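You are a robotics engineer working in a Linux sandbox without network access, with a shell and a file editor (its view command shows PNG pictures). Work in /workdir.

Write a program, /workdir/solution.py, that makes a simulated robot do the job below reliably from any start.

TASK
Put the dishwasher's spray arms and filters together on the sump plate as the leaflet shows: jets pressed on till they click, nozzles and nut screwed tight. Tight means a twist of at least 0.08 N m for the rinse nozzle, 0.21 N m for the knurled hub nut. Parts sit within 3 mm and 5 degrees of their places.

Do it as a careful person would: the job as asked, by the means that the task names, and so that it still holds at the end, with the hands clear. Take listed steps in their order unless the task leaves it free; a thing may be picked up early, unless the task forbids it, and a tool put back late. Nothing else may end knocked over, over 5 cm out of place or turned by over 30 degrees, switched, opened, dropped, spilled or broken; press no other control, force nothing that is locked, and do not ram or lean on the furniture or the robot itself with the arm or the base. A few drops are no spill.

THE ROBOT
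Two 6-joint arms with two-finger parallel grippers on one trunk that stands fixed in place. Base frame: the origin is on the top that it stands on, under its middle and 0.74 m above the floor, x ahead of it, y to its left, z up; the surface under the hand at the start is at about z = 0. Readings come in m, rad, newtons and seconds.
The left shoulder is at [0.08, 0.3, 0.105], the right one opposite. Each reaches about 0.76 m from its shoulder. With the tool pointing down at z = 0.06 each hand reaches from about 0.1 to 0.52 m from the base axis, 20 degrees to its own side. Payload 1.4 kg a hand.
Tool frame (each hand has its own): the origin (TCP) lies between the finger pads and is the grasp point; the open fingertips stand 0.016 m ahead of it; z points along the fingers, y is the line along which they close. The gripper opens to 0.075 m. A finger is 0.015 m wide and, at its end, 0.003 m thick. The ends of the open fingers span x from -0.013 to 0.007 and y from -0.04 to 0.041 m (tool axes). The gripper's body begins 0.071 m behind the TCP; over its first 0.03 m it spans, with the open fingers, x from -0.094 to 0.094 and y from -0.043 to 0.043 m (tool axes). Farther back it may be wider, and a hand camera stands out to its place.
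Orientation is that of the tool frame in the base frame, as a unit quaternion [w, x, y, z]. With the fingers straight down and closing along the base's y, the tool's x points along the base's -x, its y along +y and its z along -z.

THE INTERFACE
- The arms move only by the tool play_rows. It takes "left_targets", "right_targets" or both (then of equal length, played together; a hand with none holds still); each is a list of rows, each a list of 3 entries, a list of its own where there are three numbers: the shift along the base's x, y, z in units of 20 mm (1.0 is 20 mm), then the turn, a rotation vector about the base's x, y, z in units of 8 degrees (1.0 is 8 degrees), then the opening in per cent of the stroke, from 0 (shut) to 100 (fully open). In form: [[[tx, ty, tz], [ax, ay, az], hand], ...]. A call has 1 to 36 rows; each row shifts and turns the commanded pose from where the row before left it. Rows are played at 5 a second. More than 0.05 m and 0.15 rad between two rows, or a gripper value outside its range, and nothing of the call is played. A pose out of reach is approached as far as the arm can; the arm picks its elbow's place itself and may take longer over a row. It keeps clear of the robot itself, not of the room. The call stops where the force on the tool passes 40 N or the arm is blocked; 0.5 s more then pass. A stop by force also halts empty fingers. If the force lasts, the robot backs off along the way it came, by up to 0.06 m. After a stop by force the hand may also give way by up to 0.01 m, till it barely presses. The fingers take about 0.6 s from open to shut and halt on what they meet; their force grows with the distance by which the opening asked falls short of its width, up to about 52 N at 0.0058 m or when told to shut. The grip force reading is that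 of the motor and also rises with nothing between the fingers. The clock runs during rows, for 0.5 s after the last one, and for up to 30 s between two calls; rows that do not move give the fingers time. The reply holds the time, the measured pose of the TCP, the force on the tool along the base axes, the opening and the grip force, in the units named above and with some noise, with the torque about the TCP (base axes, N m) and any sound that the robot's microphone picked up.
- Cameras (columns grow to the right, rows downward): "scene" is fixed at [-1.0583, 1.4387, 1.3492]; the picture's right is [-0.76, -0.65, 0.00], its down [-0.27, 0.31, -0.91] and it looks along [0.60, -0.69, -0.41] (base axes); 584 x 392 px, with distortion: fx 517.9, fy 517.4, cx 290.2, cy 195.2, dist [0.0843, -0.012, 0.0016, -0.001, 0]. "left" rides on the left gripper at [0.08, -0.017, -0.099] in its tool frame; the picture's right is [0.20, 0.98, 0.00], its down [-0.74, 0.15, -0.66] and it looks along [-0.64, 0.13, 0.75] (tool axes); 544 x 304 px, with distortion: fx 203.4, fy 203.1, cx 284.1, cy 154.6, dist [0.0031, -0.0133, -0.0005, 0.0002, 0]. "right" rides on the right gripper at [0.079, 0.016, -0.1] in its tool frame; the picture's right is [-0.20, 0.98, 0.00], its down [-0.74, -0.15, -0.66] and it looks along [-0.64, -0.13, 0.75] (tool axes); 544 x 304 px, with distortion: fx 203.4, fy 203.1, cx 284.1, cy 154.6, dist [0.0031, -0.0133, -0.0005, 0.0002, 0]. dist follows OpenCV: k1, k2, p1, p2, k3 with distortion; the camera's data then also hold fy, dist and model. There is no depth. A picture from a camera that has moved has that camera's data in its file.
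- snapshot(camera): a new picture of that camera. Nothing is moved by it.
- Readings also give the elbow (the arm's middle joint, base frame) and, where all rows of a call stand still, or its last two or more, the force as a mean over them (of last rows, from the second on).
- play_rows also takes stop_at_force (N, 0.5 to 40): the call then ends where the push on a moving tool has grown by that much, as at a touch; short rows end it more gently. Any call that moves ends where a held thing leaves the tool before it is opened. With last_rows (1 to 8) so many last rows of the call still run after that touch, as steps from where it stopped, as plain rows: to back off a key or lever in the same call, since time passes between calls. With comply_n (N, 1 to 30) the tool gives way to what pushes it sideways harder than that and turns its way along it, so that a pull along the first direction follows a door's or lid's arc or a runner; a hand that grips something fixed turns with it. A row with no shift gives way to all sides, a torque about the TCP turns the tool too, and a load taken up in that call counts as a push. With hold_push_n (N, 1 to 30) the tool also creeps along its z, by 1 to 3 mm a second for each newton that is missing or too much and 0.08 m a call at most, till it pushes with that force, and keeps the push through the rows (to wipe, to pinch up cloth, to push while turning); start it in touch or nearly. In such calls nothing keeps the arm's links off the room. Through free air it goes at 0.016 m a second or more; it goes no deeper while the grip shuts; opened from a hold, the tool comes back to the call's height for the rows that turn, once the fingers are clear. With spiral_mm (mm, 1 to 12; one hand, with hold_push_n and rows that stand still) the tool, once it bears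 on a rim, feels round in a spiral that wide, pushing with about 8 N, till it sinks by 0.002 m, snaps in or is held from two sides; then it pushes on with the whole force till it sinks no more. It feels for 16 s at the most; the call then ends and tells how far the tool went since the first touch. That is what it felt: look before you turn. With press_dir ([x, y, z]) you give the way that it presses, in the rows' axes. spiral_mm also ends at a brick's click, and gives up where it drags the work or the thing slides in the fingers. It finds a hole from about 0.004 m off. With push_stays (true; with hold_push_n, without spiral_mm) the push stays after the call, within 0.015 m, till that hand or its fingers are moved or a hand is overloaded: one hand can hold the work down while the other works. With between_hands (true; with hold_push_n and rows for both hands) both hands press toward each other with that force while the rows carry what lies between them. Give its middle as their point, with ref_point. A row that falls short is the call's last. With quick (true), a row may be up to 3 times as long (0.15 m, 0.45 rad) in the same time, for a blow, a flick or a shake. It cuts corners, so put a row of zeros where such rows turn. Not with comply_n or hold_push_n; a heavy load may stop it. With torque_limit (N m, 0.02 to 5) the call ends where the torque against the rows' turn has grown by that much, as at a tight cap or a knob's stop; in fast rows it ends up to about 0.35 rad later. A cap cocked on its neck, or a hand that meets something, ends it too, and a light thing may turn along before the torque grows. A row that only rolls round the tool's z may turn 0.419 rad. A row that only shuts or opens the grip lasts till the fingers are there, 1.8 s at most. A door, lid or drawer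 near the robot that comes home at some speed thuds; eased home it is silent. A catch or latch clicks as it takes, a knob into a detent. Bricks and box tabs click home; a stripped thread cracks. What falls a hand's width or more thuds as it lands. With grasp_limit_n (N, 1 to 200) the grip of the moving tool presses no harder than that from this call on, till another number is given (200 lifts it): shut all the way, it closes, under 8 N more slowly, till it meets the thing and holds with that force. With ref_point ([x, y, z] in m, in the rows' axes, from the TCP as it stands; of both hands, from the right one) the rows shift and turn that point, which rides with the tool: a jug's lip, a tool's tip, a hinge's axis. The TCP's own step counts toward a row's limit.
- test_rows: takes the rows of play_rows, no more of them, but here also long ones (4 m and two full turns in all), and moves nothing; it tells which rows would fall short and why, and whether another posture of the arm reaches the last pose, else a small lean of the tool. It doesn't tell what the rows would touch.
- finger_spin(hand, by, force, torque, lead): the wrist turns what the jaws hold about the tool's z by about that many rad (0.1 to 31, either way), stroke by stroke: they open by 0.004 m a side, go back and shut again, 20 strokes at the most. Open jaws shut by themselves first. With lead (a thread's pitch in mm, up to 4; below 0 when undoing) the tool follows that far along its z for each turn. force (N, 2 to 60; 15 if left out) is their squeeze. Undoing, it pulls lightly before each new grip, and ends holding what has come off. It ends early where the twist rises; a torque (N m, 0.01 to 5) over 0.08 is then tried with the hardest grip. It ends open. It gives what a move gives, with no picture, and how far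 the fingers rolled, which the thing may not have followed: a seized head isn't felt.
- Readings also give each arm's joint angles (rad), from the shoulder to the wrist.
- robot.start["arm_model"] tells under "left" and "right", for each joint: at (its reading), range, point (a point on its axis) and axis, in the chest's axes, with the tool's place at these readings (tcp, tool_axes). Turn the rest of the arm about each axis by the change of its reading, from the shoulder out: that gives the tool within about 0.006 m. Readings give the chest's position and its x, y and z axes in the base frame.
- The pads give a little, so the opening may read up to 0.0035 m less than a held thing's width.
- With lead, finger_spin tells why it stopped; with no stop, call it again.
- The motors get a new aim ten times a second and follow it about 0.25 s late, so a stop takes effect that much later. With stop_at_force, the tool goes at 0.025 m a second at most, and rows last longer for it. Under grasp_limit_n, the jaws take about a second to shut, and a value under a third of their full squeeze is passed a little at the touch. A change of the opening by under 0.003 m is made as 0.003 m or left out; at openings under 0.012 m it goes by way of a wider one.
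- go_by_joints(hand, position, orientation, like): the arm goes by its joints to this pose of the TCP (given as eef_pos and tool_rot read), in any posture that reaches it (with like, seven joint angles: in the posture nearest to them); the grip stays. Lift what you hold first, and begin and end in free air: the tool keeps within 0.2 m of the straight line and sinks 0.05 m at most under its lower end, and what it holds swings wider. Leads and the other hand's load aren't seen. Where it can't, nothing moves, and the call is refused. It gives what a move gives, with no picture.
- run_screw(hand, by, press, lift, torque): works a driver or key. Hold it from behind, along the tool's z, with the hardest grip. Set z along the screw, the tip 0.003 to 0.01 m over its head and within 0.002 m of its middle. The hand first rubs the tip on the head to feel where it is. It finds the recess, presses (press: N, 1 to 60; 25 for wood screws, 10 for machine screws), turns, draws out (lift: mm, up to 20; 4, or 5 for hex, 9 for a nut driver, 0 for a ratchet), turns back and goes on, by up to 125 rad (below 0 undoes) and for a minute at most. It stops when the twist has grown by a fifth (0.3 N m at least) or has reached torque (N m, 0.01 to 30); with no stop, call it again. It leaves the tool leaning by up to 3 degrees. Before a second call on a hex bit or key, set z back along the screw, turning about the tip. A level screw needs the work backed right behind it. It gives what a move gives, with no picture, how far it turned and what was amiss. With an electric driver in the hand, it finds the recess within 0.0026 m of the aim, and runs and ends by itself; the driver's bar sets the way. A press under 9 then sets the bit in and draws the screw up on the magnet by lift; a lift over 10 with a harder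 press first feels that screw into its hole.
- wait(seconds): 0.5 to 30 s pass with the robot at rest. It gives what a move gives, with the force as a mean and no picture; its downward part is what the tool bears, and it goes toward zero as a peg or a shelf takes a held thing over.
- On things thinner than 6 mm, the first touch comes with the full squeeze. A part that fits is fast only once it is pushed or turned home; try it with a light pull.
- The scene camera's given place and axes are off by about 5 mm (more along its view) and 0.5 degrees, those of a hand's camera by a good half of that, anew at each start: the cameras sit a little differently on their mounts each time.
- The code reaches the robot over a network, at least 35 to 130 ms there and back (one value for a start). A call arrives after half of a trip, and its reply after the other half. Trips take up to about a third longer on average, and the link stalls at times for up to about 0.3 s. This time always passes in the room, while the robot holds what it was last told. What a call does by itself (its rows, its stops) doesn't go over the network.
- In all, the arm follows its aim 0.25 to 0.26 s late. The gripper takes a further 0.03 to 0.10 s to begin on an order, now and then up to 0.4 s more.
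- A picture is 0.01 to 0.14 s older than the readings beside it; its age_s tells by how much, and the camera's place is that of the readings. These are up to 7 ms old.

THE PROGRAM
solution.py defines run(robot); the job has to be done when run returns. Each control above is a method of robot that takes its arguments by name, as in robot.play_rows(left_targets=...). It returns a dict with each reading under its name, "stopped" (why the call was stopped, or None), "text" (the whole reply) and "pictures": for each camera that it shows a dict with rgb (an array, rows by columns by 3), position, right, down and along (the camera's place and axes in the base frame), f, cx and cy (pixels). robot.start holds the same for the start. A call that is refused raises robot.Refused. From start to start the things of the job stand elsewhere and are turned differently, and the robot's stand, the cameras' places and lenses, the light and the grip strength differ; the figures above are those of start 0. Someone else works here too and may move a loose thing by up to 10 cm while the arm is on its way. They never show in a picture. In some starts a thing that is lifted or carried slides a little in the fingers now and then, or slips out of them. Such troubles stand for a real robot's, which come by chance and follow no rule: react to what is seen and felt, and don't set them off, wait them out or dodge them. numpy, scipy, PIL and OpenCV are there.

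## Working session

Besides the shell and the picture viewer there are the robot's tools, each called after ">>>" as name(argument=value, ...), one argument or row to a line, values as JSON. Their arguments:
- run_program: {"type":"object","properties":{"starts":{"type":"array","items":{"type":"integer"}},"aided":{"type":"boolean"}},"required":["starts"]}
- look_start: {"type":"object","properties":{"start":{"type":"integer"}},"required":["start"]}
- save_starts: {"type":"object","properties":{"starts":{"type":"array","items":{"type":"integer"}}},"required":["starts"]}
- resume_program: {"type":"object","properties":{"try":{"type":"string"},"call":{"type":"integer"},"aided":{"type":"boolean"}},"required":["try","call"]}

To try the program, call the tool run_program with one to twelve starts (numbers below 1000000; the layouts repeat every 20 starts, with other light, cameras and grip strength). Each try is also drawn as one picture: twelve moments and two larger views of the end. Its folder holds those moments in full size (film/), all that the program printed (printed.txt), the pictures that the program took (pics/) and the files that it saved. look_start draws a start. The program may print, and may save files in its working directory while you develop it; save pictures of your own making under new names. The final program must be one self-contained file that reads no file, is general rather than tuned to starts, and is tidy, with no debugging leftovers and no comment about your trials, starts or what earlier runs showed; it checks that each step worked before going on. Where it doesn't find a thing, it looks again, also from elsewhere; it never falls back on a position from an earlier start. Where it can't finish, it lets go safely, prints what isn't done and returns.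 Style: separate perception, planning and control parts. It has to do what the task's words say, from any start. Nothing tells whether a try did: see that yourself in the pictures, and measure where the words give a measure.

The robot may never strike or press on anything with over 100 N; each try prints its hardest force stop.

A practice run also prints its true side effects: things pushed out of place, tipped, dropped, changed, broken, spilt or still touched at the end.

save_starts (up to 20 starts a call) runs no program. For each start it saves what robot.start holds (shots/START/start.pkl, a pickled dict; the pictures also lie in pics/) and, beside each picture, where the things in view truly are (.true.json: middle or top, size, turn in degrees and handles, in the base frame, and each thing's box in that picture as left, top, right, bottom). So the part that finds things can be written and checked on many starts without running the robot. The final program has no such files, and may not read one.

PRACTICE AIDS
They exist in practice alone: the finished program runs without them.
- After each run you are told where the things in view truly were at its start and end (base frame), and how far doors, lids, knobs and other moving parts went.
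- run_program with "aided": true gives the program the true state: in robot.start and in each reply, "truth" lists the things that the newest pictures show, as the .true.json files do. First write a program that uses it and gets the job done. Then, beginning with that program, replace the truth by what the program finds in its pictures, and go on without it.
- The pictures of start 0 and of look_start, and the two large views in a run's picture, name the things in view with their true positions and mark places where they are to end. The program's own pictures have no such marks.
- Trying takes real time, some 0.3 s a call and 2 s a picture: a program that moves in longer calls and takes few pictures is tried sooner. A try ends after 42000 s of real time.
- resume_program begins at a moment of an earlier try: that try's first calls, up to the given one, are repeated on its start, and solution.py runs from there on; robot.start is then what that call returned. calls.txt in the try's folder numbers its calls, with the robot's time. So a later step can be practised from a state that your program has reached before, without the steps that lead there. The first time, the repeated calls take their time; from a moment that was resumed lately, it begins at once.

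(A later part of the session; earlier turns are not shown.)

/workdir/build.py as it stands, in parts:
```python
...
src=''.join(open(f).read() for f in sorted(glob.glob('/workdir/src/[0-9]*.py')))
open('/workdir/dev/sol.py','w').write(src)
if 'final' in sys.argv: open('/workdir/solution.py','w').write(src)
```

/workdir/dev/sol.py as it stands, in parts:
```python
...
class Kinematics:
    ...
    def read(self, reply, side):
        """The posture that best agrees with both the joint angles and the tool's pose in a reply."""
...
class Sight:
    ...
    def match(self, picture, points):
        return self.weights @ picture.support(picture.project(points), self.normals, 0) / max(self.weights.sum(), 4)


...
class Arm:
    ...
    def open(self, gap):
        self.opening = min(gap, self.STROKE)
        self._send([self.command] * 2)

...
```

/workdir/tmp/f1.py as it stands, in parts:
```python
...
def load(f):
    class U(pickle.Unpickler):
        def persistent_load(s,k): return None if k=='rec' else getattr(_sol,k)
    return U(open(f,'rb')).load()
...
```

```bash
cd /workdir && for s in 20 21 22 23 30 37; do echo "== $s"; grep -i "TROUBLE\|robot:\|nudg\|identify\|reconsidered\|set down\|studs" runs/035_start$s/trace.txt | grep -v "heard: snap" | cut -c1-200; grep STEP runs/035_start$s/trace.txt | tail -2; done
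```

```text
== 20
[43 99s] identify 8 views: cup(443,-385) cup(453,294) pip(443,-452) bus(390,318) arm(350,176) jet(288,264) jet(242,264) jet(288,319) jet(334,264) jet(336,319) jet(242,318) sle(389,257) arm(350,-318) n
[55 148s]   robot: ['stopped in row 5 (right hand): the held thing left the tool; the commanded pose is now the measured one']
[55 148s]   TROUBLE in go : the right arm stopped in row 5 (right hand): the held thing left the tool; the commanded pose is now the measured one
[58 150s]  set down at [ 460. -273.  110.] tilt 5 lean 170 (true [ 464. -381.] z[-12.  59.] yaw 106.0 tilt 134)
[70 170s]   studs 0.02
[70 170s] identify 4 views: cup(466,-369) middle [ 463. -383.   22.] tilt 136 rating 0.40F (true [ 464. -381.] z[-12.  59.] yaw 106.0 tilt 134)
[112 268s]  set down at [149. -46.  20.] tilt 55 lean 131 (true [143. -31.] z[-4. 69.] yaw 81.0 tilt 55)
[116 273s]   TROUBLE in go : there is no free way for the right hand
[116 273s]   TROUBLE in go : there is no free way for the right hand
[116 273s]   TROUBLE in go : there is no free way for the right hand
[116 273s]   TROUBLE in go : there is no free way for the right hand
[124 297s]   studs 0.34
[124 297s] identify 4 views: cup(157,-62) middle [157. -63.  20.] tilt 0 rating 0.39 (true [157. -64.] z[ 0. 42.] yaw 75.0 tilt 0)
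[476 818s]   robot: ["right hand out of reach, approached as far as the arm can: row 1 (row 1: the arm can't take that pose from this posture; short by 0.0 m and 0.052 rad)"]
[533 896s]  nudge wash arm 5.0 right lean 10
[545 911s]  nudged to 1.3 fit 0.49 (true [335. -58.] z[64. 90.] yaw -92.0 tilt 0)
[1091 1837s]  nudge rinse arm 2.3 right lean 15
[1102 1851s]  nudged to 1.2 fit 0.40 (true [335. -58.] z[106. 128.] yaw 33.0 tilt 0)
[1158 1934s]   reconsidered knurled hub nut 0.32->0.42 [ 0.67 -0.49 -0.22  0.84  0.89  0.03]
[1134 1895s] STEP 18 knurled hub nut fill cpu 326
[1175 1959s] STEP 18 knurled hub nut fasten cpu 331
== 21
[11 29s]   TROUBLE in go : there is no free way for the left hand
[43 109s] identify 8 views: cup(448,-336) cup(447,345) pip(447,-401) bus(386,367) arm(348,228) jet(287,314) jet(287,369) jet(333,314) jet(241,316) jet(241,369) jet(334,370) sle(375,275) arm(352,-265) 
[51 152s] identify 3 views: rinse nozzle MISSING 
[59 166s] identify 3 views: rinse nozzle MISSING 
[66 179s] identify 3 views: rinse nozzle MISSING (true [ 245. -342.] z[ 4. 21.] yaw -90.0 tilt 0)
[74 196s] identify 3 views: noz(301,-341)
[507 758s]  nudge wash arm -5.2 right lean 10
[518 772s]  nudged to -1.0 fit 0.44 (true [320. -20.] z[64. 90.] yaw -89.0 tilt 0)
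[1048 1643s]  nudge rinse arm 2.2 right lean 15
[1059 1657s]  nudged to 1.3 fit 0.34 (true [320. -20.] z[106. 128.] yaw 34.0 tilt 0)
[1059 1657s]  nudge rinse arm 1.3 right lean 15
[1071 1669s]  nudged to 0.9 fit 0.35 (true [320. -20.] z[106. 128.] yaw 34.0 tilt 0)
[1096 1701s] STEP 18 knurled hub nut fill cpu 225
[1125 1742s] STEP 18 knurled hub nut fasten cpu 228
== 22
[41 94s] identify 8 views: cup(444,-387) cup(450,297) pip(444,-455) bus(389,320) arm(350,181) jet(290,268) jet(335,292) jet(242,267) jet(286,319) jet(331,322) jet(241,320) sle(309,225) arm(349,-317) n
[168 311s]   reconsidered wash arm 0.36->0.44 [ 1.95  0.15  0.28 -0.23 -0.46  0.09]
[481 744s]  nudge wash arm 6.2 right lean 10
[492 759s]  nudged to 1.2 fit 0.44 (true [338. -81.] z[64. 90.] yaw -96.0 tilt 0)
[1072 1740s]  nudge rinse arm 3.4 right lean 20
[1086 1758s]  nudged to 0.2 fit 0.33 (true [338. -80.] z[106. 128.] yaw 30.0 tilt 0)
[1110 1790s] STEP 18 knurled hub nut fill cpu 224
[1137 1830s] STEP 18 knurled hub nut fasten cpu 227
== 23
[41 107s]   TROUBLE in go : there is no free way for the left hand
[45 116s] identify 8 views: cup(453,345) cup(444,-338) pip(441,-405) bus(386,366) arm(348,225) jet(287,313) jet(331,367) jet(334,312) jet(288,370) jet(238,312) jet(240,370) sle(387,288) arm(347,-268) 
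[684 1091s]   reconsidered rinse nozzle 0.24->0.36 [ 0.56  1.06  0.01  0.   -0.01 -4.09]
[1088 1787s] STEP 18 knurled hub nut fill cpu 216
[1113 1827s] STEP 18 knurled hub nut fasten cpu 219
== 30
[41 98s] identify 8 views: cup(414,201) cup(397,-481) pip(398,-547) bus(352,227) arm(313,86) jet(249,229) jet(204,228) jet(297,172) jet(250,175) jet(203,176) jet(297,228) sle(348,148) arm(302,-409) no
[58 156s]   reconsidered filter cup 0.29->0.55 [-1.57  0.84 -1.01  0.65  1.05  0.02]
[188 337s]   reconsidered bearing bush 0.51->0.61 [-3.44 -0.03  4.64 -0.82 -0.53 -0.09]
[188 337s]   TROUBLE in confirm : the bearing bush does not sit right
[320 525s]   robot: ["right hand out of reach, approached as far as the arm can: row 1 (row 1: the arm can't take that pose from this posture; short by 0.0 m and 0.052 rad)"]
[574 868s]  nudge wash arm -1.9 right lean 10
[585 882s]  nudged to -1.2 fit 0.62 (true [ 286. -154.] z[64. 90.] yaw 89.0 tilt 0)
[632 946s]   reconsidered rinse arm 0.21->0.43 [ 3.54  1.08  0.   -0.01  0.   -0.08]
[1105 1761s]  nudge rinse arm 2.3 right lean 20
[1118 1778s]  nudged to 0.4 fit 0.38 (true [ 286. -155.] z[106. 128.] yaw 33.0 tilt 0)
[1145 1813s] STEP 18 knurled hub nut fill cpu 223
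[1172 1853s] STEP 18 knurled hub nut fasten cpu 226
== 37
[41 92s] identify 8 views: cup(441,-438) cup(460,244) pip(440,-503) bus(399,268) arm(357,126) jet(249,218) jet(294,219) jet(343,271) jet(368,169) jet(294,274) jet(249,272) sle(395,208) arm(347,-366) n
[45 132s]   TROUBLE in _check_part : the filter cup is not where it was
[57 152s]   studs 0.33
[57 152s] identify 4 views: cup(405,-470) middle [ 406. -471.   24.] tilt 0 rating 0.39 (true [ 408. -460.] z[ 4. 46.] yaw -90.0 tilt 0)
[192 381s]   reconsidered wash arm 0.36->0.44 [-2.34 -0.02  0.65  0.03 -0.21  0.02]
[254 468s]   robot: ["right hand out of reach, approached as far as the arm can: row 1 (row 1: the arm can't take that pose from this posture; short by 0.0 m and 0.07 rad)"]
[301 543s]   robot: ["right hand out of reach, approached as far as the arm can: row 1 (row 1: the arm can't take that pose from this posture; short by 0.0 m and 0.052 rad)"]
[385 670s]   reconsidered wash jet 0.36->0.48 [-1.93 -3.43  1.42 -1.89  1.07  0.  ]
[512 834s]  nudge wash arm -4.5 right lean 10
[523 850s]  nudged to -0.5 fit 0.49 (true [ 337. -109.] z[64. 90.] yaw -88.0 tilt 0)
[1034 1735s]  nudge rinse arm 1.4 right lean 15
[1046 1751s]  nudged to 0.7 fit 0.38 (true [ 337. -109.] z[106. 128.] yaw 35.0 tilt 0)
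[1067 1780s] STEP 18 knurled hub nut fill cpu 259
[1096 1823s] STEP 18 knurled hub nut fasten cpu 262
```

```bash
cd /workdir && grep -n "" runs/035_start30/trace.txt | sed -n '/STEP 3 bearing bush fill/,/STEP 4/p' | cut -c1-330 | sed 's/  */ /g'; cat tmp/show.py
```

```text
25:[128 254s] STEP 3 bearing bush fill cpu 86
26:[129 258s] plan left cost 7.5 lean 30 take -22 fit -62 swing 0 from [351. 227. 5.]
27:[145 276s] took ['0.43/1.00', '0.45/1.00', 'grip', 'grip'] gap 29.6 fit 0.40 in hand [ 5.5 0.13 18.5 ]
28:[155 291s] aim [0. 0.] at [ 0.86 -1.75 91.25 -0.36 -0.56] fit 0.56/0.74 on 0.41/0.51 (true [ 291. -160.] z[139. 152.] yaw -132.0 tilt 1) (true [ 286. -155.] z[ 0. 139.] yaw -92.0 tilt 0)
29:[156 292s] felt rise 91.0 (true [ 291. -160.] z[139. 152.] yaw -132.0 tilt 2)
30:[156 292s] feel round at 77.8
31:[157 298s] felt rise 91.3 (true [ 291. -161.] z[139. 153.] yaw -132.0 tilt 2)
32:[159 299s] lowered False, deepen 3.0
33:[166 306s] aim [0. 0.] at [ 0.26 0.8 87.39 0.2 0.25] fit 0.52/0.73 on 0.41/0.54 (true [ 288. -156.] z[137. 150.] yaw -132.0 tilt 0) (true [ 286. -155.] z[ 0. 139.] yaw -92.0 tilt 0)
34:[167 308s] felt rise 72.1 (true [ 287. -156.] z[121. 134.] yaw -132.0 tilt 1)
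35:[171 311s] aim [0. 0.] at [-0.04 -0.04 71.74 -0.06 -0.02] fit 0.45/0.66 on 0.40/0.54 (true [ 288. -157.] z[121. 133.] yaw -132.0 tilt 0) (true [ 286. -155.] z[ 0. 139.] yaw -92.0 tilt 0)
36:[172 313s] felt rise 71.4 (true [ 288. -157.] z[121. 134.] yaw -132.0 tilt 1)
37:[172 313s] feel round at 60.0
38:[173 318s] felt rise 71.3 (true [ 288. -158.] z[121. 134.] yaw -133.0 tilt 1)
39:[175 319s] lowered False, deepen 2.4
40:[182 327s] aim [0. 0.] at [-1.32 -0.06 72.62 0.05 0.14] fit 0.35/0.65 on 0.36/0.55 (true [ 286. -155.] z[123. 135.] yaw -132.0 tilt 1) (true [ 286. -155.] z[ 0. 139.] yaw -92.0 tilt 0)
41:[183 329s] felt rise 58.0 (true [ 286. -154.] z[108. 120.] yaw -132.0 tilt 1)
42:[188 337s] reconsidered bearing bush 0.51->0.61 [-3.44 -0.03 4.64 -0.82 -0.53 -0.09]
43:[188 337s] TROUBLE in confirm : the bearing bush does not sit right
44:[188 337s] STEP 3 bearing bush fill cpu 94
45:[189 346s] plan right cost 4.2 lean 15 take 28 fit 28 swing 0 from [ 288. -153. 56.]
46:[215 375s] took ['0.56/0.82', '0.58/0.80', 'grip', 'grip', 'grip'] gap 31.0 fit 0.39 in hand [ 5.2 -0.21 21.92]
47:[225 388s] aim [0. 0.] at [ 0.53 0.35 90.31 0.05 -0.02] fit 0.44/0.79 on 0.50/0.48 (true [ 287. -155.] z[141. 155.] yaw -134.0 tilt 3) (true [ 286. -155.] z[ 0. 139.] yaw -92.0 tilt 0)
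48:[226 390s] felt rise 75.5 (true [ 286. -156.] z[126. 140.] yaw -134.0 tilt 3)
49:[233 396s] aim [0. 0.] at [-0.01 -0.34 72.58 -0.07 0.14] fit 0.43/0.77 on 0.50/0.50 (true [ 286. -155.] z[123. 137.] yaw -134.0 tilt 3) (true [ 286. -155.] z[ 0. 139.] yaw -92.0 tilt 0)
50:[234 398s] felt rise 59.7 (true [ 286. -155.] z[110. 124.] yaw -134.0 tilt 3)
51:[239 407s] placed [ -0.16 -0.41 -0.48 0.68 -0.05 -46.34] fit 0.54/0.84 on 0.50/0.47 support [-0.05 -0.08 -1.51] (true [ 286. -155.] z[52. 64.] yaw -134.0 tilt 0) 
52:[239 407s] STEP 4 wash arm fill cpu 101
"""show.py run start scale crop(x0,y0,x1,y1|all) calls... : pictures with the estimated things drawn"""
import sys; sys.path.insert(0,'/workdir/dev')
from dbg import *
import glob,os
def pictures(run,s):
    d='/workdir/runs/%03d_start%d'%(run,s); log=pickle.load(open(d+'/log.pkl','rb')); looks={l[0]:l for l in pickle.load(open(d+'/looks.pkl','rb'))}
    first=int(open(d+'/first.txt').read()) if os.path.exists(d+'/first.txt') else 0
    files=sorted((f for f in glob.glob(d+'/pics/*.png') if '/000_' not in f and 'scene' not in f),key=lambda f:int(os.path.basename(f).split('_')[0]))
    snaps=[i for i,x in enumerate(log) if x[0]=='snapshot']; files=dict(zip(snaps[::-1],files[::-1]))
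    def get(c):
        n,k,r=log[c-first]; return Picture({**r['pictures'][k['camera']],'rgb':cv2.imread(files[c-first])[:,:,::-1]}),looks.get(c),r
    return get,[i+first for i in snaps]
ALL={**SH,'tray':TRAY}
def draw(pic,look,s,crop,edges=True):
    im=cv2.resize(pic.rgb[:,:,::-1].astype('u1'),None,fx=s,fy=s,interpolation=cv2.INTER_CUBIC)
    if look and edges:
        _,side,cam,tool,gap,things=look
        sc=[(ALL[n],p) for n,p,f,se in things]+[(hand_shapes(side,gap)[0],tool)]
        for x in sc:
            si=Sight(pic,cam,*x,[o for o in sc if o is not x and o[0] is not TRAY])
            for p in pic.project(si.points): cv2.circle(im,tuple(np.round(((p+.5)*s-.5)*16).astype(int)),12,(0,0,255),-1,cv2.LINE_AA,4)
    if crop: im=im[int(crop[1]*s):int(crop[3]*s),int(crop[0]*s):int(crop[2]*s)]
    return im[::-1,::-1].copy()
if __name__=='__main__':
    run,st,s=int(sys.argv[1]),int(sys.argv[2]),float(sys.argv[3]); crop=None if sys.argv[4]=='all' else eval(sys.argv[4])
    get,snaps=pictures(run,st); ims=[]
    for a in sys.argv[5:]:
        c=int(a.rstrip('r')); c=min(x for x in snaps if x>=c); pic,look,r=get(c); im=draw(pic,look,s,crop,not a.endswith('r'))
        cv2.putText(im,str(c),(3,14),0,.5,(0,255,255),1); ims.append(im)
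    cols=max(1,min(len(ims),1400//ims[0].shape[1])); ims+=[0*ims[0]]*(-len(ims)%cols)
    cv2.imwrite('/workdir/tmp/g.png',np.vstack([np.hstack(ims[i:i+cols]) for i in range(0,len(ims),cols)]))
```

```bash
cd /workdir/tmp && python3 show.py 35 30 3 "(150,20,380,230)" 143 153 188 188r
```

```text
(no output)
```

View /workdir/tmp/g.png

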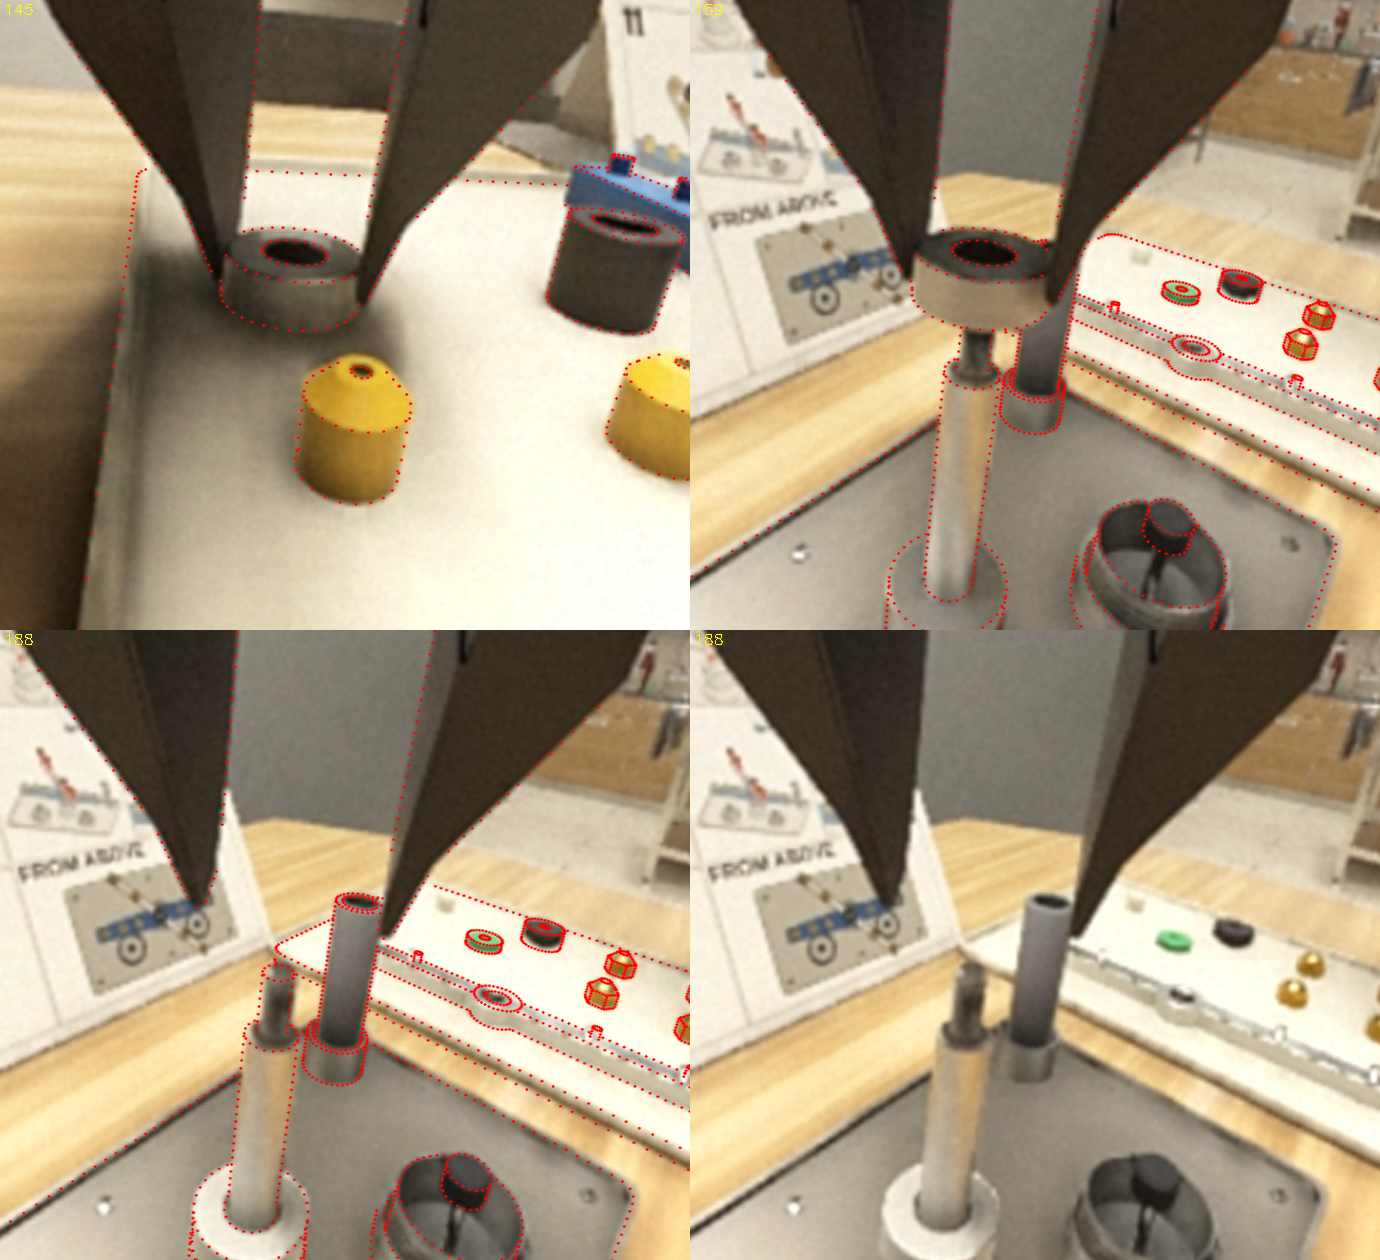

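```bash
cd /workdir/tmp && cat > w1.py <<'EOF'
import sys,pickle,re,glob
run=int(sys.argv[1])
for s in sys.argv[2:]:
    d='/workdir/runs/%03d_start%s'%(run,s); log=pickle.load(open(d+'/log.pkl','rb'))
    steps=[(int(m[1]),m[2]+m[3][:2]) for l in open(d+'/trace.txt') for m in [re.match(r'\[(\d+).*STEP (\d+).* (fill|fasten)',l)] if m]
    first=[c for c,n in steps if n=='11fi'][0]; last={}; out=[]
    for i,(n,k,r) in enumerate(log):
        if i<first: continue
        for t in r.get('truth',[]):
            if t['name'] in ('wash arm','sump plate') and last.get(t['name'])!=t['yaw']:
                last[t['name']]=t['yaw']; out.append('%s@%d(%s):%g'%(t['name'][0],i,[n for c,n in steps if c<=i][-1],t['yaw']))
    print(s,' '.join(out))
EOF
python3 w1.py 35 20 21 22 23 30 37
```

```text
20 s@545(11fi):-91 w@545(11fi):-92 w@677(13fa):-93 w@710(13fa):-94 w@713(13fa):-93 w@721(13fa):-94 w@812(14fa):-93 w@1013(16fa):-94 w@1020(16fa):-93 w@1027(16fa):-94 w@1040(16fa):-93 w@1041(16fa):-94 w@1055(16fa):-93 w@1068(16fa):-94
21 s@518(11fi):-90 w@518(11fi):-89 w@691(13fa):-90 w@881(15fa):-89 w@905(15fa):-90 w@975(16fa):-89 w@1041(16fa):-90 w@1044(16fa):-89
22 s@492(11fi):-95 w@492(11fi):-96 w@606(13fa):-97 w@642(13fa):-98 w@647(13fa):-99 w@810(14fa):-98 w@833(14fa):-97 w@854(14fa):-98 w@856(14fa):-97 w@1056(16fa):-98
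23 s@481(11fi):-90 w@481(11fi):-91 w@595(13fa):-92 w@597(13fa):-91 w@598(13fa):-92 w@647(13fa):-93 w@662(13fa):-94 w@664(13fa):-93 w@671(13fa):-94 w@677(13fa):-93 w@748(14fa):-94 w@750(14fa):-93 w@751(14fa):-94 w@759(14fa):-93 w@762(14fa):-94 w@770(14fa):-93 w@789(14fa):-94 w@790(14fa):-93 w@804(14fa):-94 w@875(15fa):-93 w@979(16fa):-94 w@1043(16fa):-95 w@1047(16fa):-94
30 s@585(11fi):-92 w@585(11fi):89 w@733(13fa):88 w@754(13fa):87 w@856(14fa):88 w@862(14fa):87 w@865(14fa):88 w@866(14fa):87 w@882(14fa):88 w@911(15fi):87 w@947(15fa):88 w@952(15fa):87 w@965(15fa):88 w@969(15fa):87 w@1061(16fa):88 w@1087(16fa):87
37 s@523(11fi):-89 w@523(11fi):-88 w@618(13fi):-89 w@681(13fa):-90 w@685(13fa):-89 w@690(13fa):-90 w@741(14fa):-89 w@889(15fa):-90 w@891(15fa):-89 w@897(15fa):-90 w@997(16fa):-91 w@1008(16fa):-92 w@1009(16fa):-91 w@1017(16fa):-92
```

```bash
cd /workdir && python3 build.py && awk 'length>120 {print FILENAME":"FNR": "length}' src/*.py | wc -l; awk 'length>120 {print FILENAME":"FNR": "$0}' src/*.py | cut -c5-; python3 - <<'EOF'
import ast,re,collections
s=open('/workdir/dev/sol.py').read(); t=ast.parse(s)
words=collections.Counter(re.findall(r'[A-Za-z_]\w*',re.sub(r'""".*?"""|#.*','',s,flags=0)))
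names=set()
for n in ast.walk(t):
    if isinstance(n,(ast.FunctionDef,ast.ClassDef)): names.add(n.name)
    if isinstance(n,ast.Name) and isinstance(n.ctx,ast.Store): names.add(n.id)
    if isinstance(n,ast.Attribute) and isinstance(n.ctx,ast.Store): names.add(n.attr)
    if isinstance(n,ast.arg): names.add(n.arg)
print('once:',[n for n in names if words[n]<2])
for n in ast.walk(t):
    if isinstance(n,ast.FunctionDef):
        used={x.id for x in ast.walk(n) if isinstance(x,ast.Name) and isinstance(x.ctx,ast.Load)}
        st={x.id for x in ast.walk(n) if isinstance(x,ast.Name) and isinstance(x.ctx,ast.Store)}|{a.arg for a in n.args.args}
        u=st-used-{'self','_'}
        if u: print(n.name,u)
print('no doc:',[n.name for n in t.body if isinstance(n,(ast.ClassDef,ast.FunctionDef)) and not ast.get_docstring(n)])
EOF
cat src/15_kinematics.py
```

```text
19
20_shapes.py:208: CUP = Shape('filter cup', 'grey', [Round(.4, 25.8, 22.4, 21.6, bore=21, shows='top foot sides'), Round(0, 1, 21, shows=''),
20_shapes.py:218:     """A part that has fallen stands or lies on its side; some can also rest on a rim, their shoulders or their studs."""
20_shapes.py:224: TRUNK = Shape('trunk', None, [Round(0, 600, 55), Block.prism([(x, y) for x in (-200, 35) for y in (-170, 170)], 0, 600)], [])
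20_shapes.py:225: LEAFLET = Shape('leaflet', None, [Block([(x, y, z) for x, z in ((146, 0), (258, 280), (330, 0)) for y in (-212, 212)])], [])
40_scene.py:139:         slopes = np.einsum('kni,ni->nk', picture.project(points + .01 * np.eye(3)[:, None]) - pixels, self.normals) * 100
50_finder.py:34:         outline = transform(where, edges[:, :3]) - pivot, edges[:, 3:] @ where[:3, :3].T, transform(where, shape.patch) - pivot
50_finder.py:40:         turns = np.swapaxes(view[:3, :3] @ Rotation.from_rotvec(yaws[:, None] * UP).as_matrix(), 1, 2).astype(np.float32)
50_finder.py:64:             best = trials[np.argsort(-self._scores(outline, shape.colour, trials[:, :3], trials[:, 3], level))[:6]].mean(0)
50_finder.py:89:                                                for rows in self._sweep(shape, rest, span, period, places[tiles == tile])])
50_finder.py:230:         finds = [find for find in finds if fixture.distance(transform(inverse(there) @ find.pose, [find.shape.middle])) > 0]
60_planner.py:58:         points = transform(inverse(tool_pose(transform(part.pose(), point), heading, 0)) @ part.pose(), part.shape.points)
60_planner.py:143:         bodies = [(hand_shapes(hand.side, gap)[1], tools)] + [(thing.shape, tools @ thing.local) for thing in load if loaded]
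60_planner.py:169:             costs[able] = (np.where(room > least_room, 3 / room.clip(.5, 10), np.inf) + 15 * DEG / margins[able].clip(0, .35)
60_planner.py:202:             takings = fittings + swing - (fittings + swing - yaw_of(seat.part.pose())) % (GRIPS[seat.shape].period or 1e-9)
60_planner.py:220:             plans += [Plan(cost, part, side, lean, heading, grip=grip) for cost, lean in zip(costs, leans) if np.isfinite(cost)]
60_planner.py:312:             ways += [(merits[i], stems[i] + [postures[i]]) for i in np.flatnonzero((margins > DEG) & (room > least_room))]
80_station.py:72:             self.level(seat, turns[np.argmax([match * share ** .3 for match, share in matches] * np.cos(turns / 2))], 2.)
80_station.py:112:         """Looks for missing things around these spots first, and then all over the table, and then again less strictly."""
90_job.py:207:         print('Not done:', ', '.join(seat.shape.name for seat in job.seats if not seat.fastened) or 'pointing the spray arms')
once: ['run']
edges {'eye'}
depth {'shape'}
no doc: ['rotation', 'rotation_vector', 'pose', 'upright', 'inverse', 'transform', 'untwist', 'yaw_of', 'tilt_of', 'wrap', 'length', 'line_edge', 'circle_edge', 'polygon_edge', 'rounded_rectangle', 'ring_points', 'ring_shape', 'spray_arm_shape', 'plate_shape', 'tray_shape', 'nozzle_shape', 'Thing', 'standing_finds', 'fallen_finds', 'heading_of', 'lean_of', 'shifted', 'upturned', 'Planner', 'Job', 'run']


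class Kinematics:
    """One arm's six joints. Every method takes one posture or pose, or an array of them."""

    def __init__(self, start, side):
        model, chest = start['arm_model'][side], np.array(start['chest position'])
        self.joints = [i for i, axis in enumerate(model['axis']) if any(axis)]
        self.home, self.limits, points, axes = (np.array(model[key])[self.joints]
                                                for key in ('at', 'range', 'point', 'axis'))
        self.limits[2, 0] = 32 * DEG    # with a straighter elbow the arm follows its rows badly
        self.points, self.axes = 1000 * (points + chest), axes / length(axes)[:, None]
        self.base = self.points[0]
        self.home_tool = pose(Rotation.from_matrix(np.transpose(model['tool_axes'])).as_matrix(),
                              1000 * (model['tcp'] + chest))
        self.screws = np.zeros((6, 4, 4))
        self.screws[:, :3, :3] = np.cross(np.eye(3), self.axes[:, None])
        self.screws[:, :3, 3] = np.cross(self.points, self.axes)

    def links(self, posture):
        """How each link has moved from its home place."""
        turn = (np.asarray(posture) - self.home)[..., None, None]
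        moves = np.eye(4) + np.sin(turn) * self.screws + (1 - np.cos(turn)) * (self.screws @ self.screws)
        for i in range(1, 6):
            moves[..., i, :, :] = moves[..., i - 1, :, :] @ moves[..., i, :, :]
        return moves

    def tool(self, posture):
        return self.links(posture)[..., 5, :, :] @ self.home_tool

    def jacobian(self, posture, point):
        """The shift of a point on the tool, and the tool's turn, for each joint's turn."""
        links = self.links(posture)
        axes = (links[..., :3, :3] @ self.axes[..., None])[..., 0]
        points = (links[..., :3, :3] @ self.points[..., None])[..., 0] + links[..., :3, 3]
        shifts = np.cross(axes, np.asarray(point)[..., None, :] - points)
        return np.swapaxes(np.concatenate([shifts, axes], -1), -1, -2)

    def solve(self, goal, posture=None):
        """The posture that brings the tool to the goal, and whether there is one."""
        if posture is None:
            outward = goal[..., :2, 3] - self.base[:2]
            heading = np.arctan2(outward[..., 1], outward[..., 0])
            posture = np.broadcast_to(self.home, (*heading.shape, 6)).copy()
            posture[..., 0] = self.axes[0, 2] * heading
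            posture[..., 5] = self.axes[0, 2] * wrap(heading - np.arctan2(-goal[..., 0, 1], goal[..., 1, 1]))
        for _ in range(25):
            tool = self.tool(posture)
            turn = rotation_vector((goal[..., :3, :3] @ np.swapaxes(tool[..., :3, :3], -1, -2)).reshape(-1, 3, 3))
            miss = np.concatenate([(goal - tool)[..., :3, 3] / 200, turn.reshape(*tool.shape[:-2], 3)], -1)
            if np.abs(miss).max() < 1e-5:
                break
            jacobian = self.jacobian(posture, tool[..., :3, 3]) / np.array([200, 200, 200, 1, 1, 1])[:, None]
            transposed = np.swapaxes(jacobian, -1, -2)
            step = np.linalg.solve(transposed @ jacobian + 1e-4 * np.eye(6), transposed @ miss[..., None])[..., 0]
            posture = posture + step / np.maximum(1, length(step) / .5)[..., None]
        return posture, np.abs(miss).max(-1) < 1e-3

    def margin(self, posture):
        return np.minimum(posture - self.limits[:, 0], self.limits[:, 1] - posture).min(-1)

    def read(self, reply, side):
        """The posture that best agrees with both the joint angles and the tool's pose in a reply."""
        posture = np.array(reply[side + '_joint angles'])[self.joints]
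        tool = self.tool(posture)
        turn = Rotation.from_quat(np.roll(reply[side + '_tool_rot'], -1)).as_matrix() @ tool[:3, :3].T
        noise = np.array([.2, .2, .2, 8e-4, 8e-4, 8e-4])
        miss = np.r_[1000 * np.array(reply[side + '_eef_pos']) - tool[:3, 3], rotation_vector(turn)] / noise
        rows = self.jacobian(posture, tool[:3, 3]) / noise[:, None]
        return posture + np.linalg.solve(rows.T @ rows + np.eye(6) / 6e-4 ** 2, rows.T @ miss)
```

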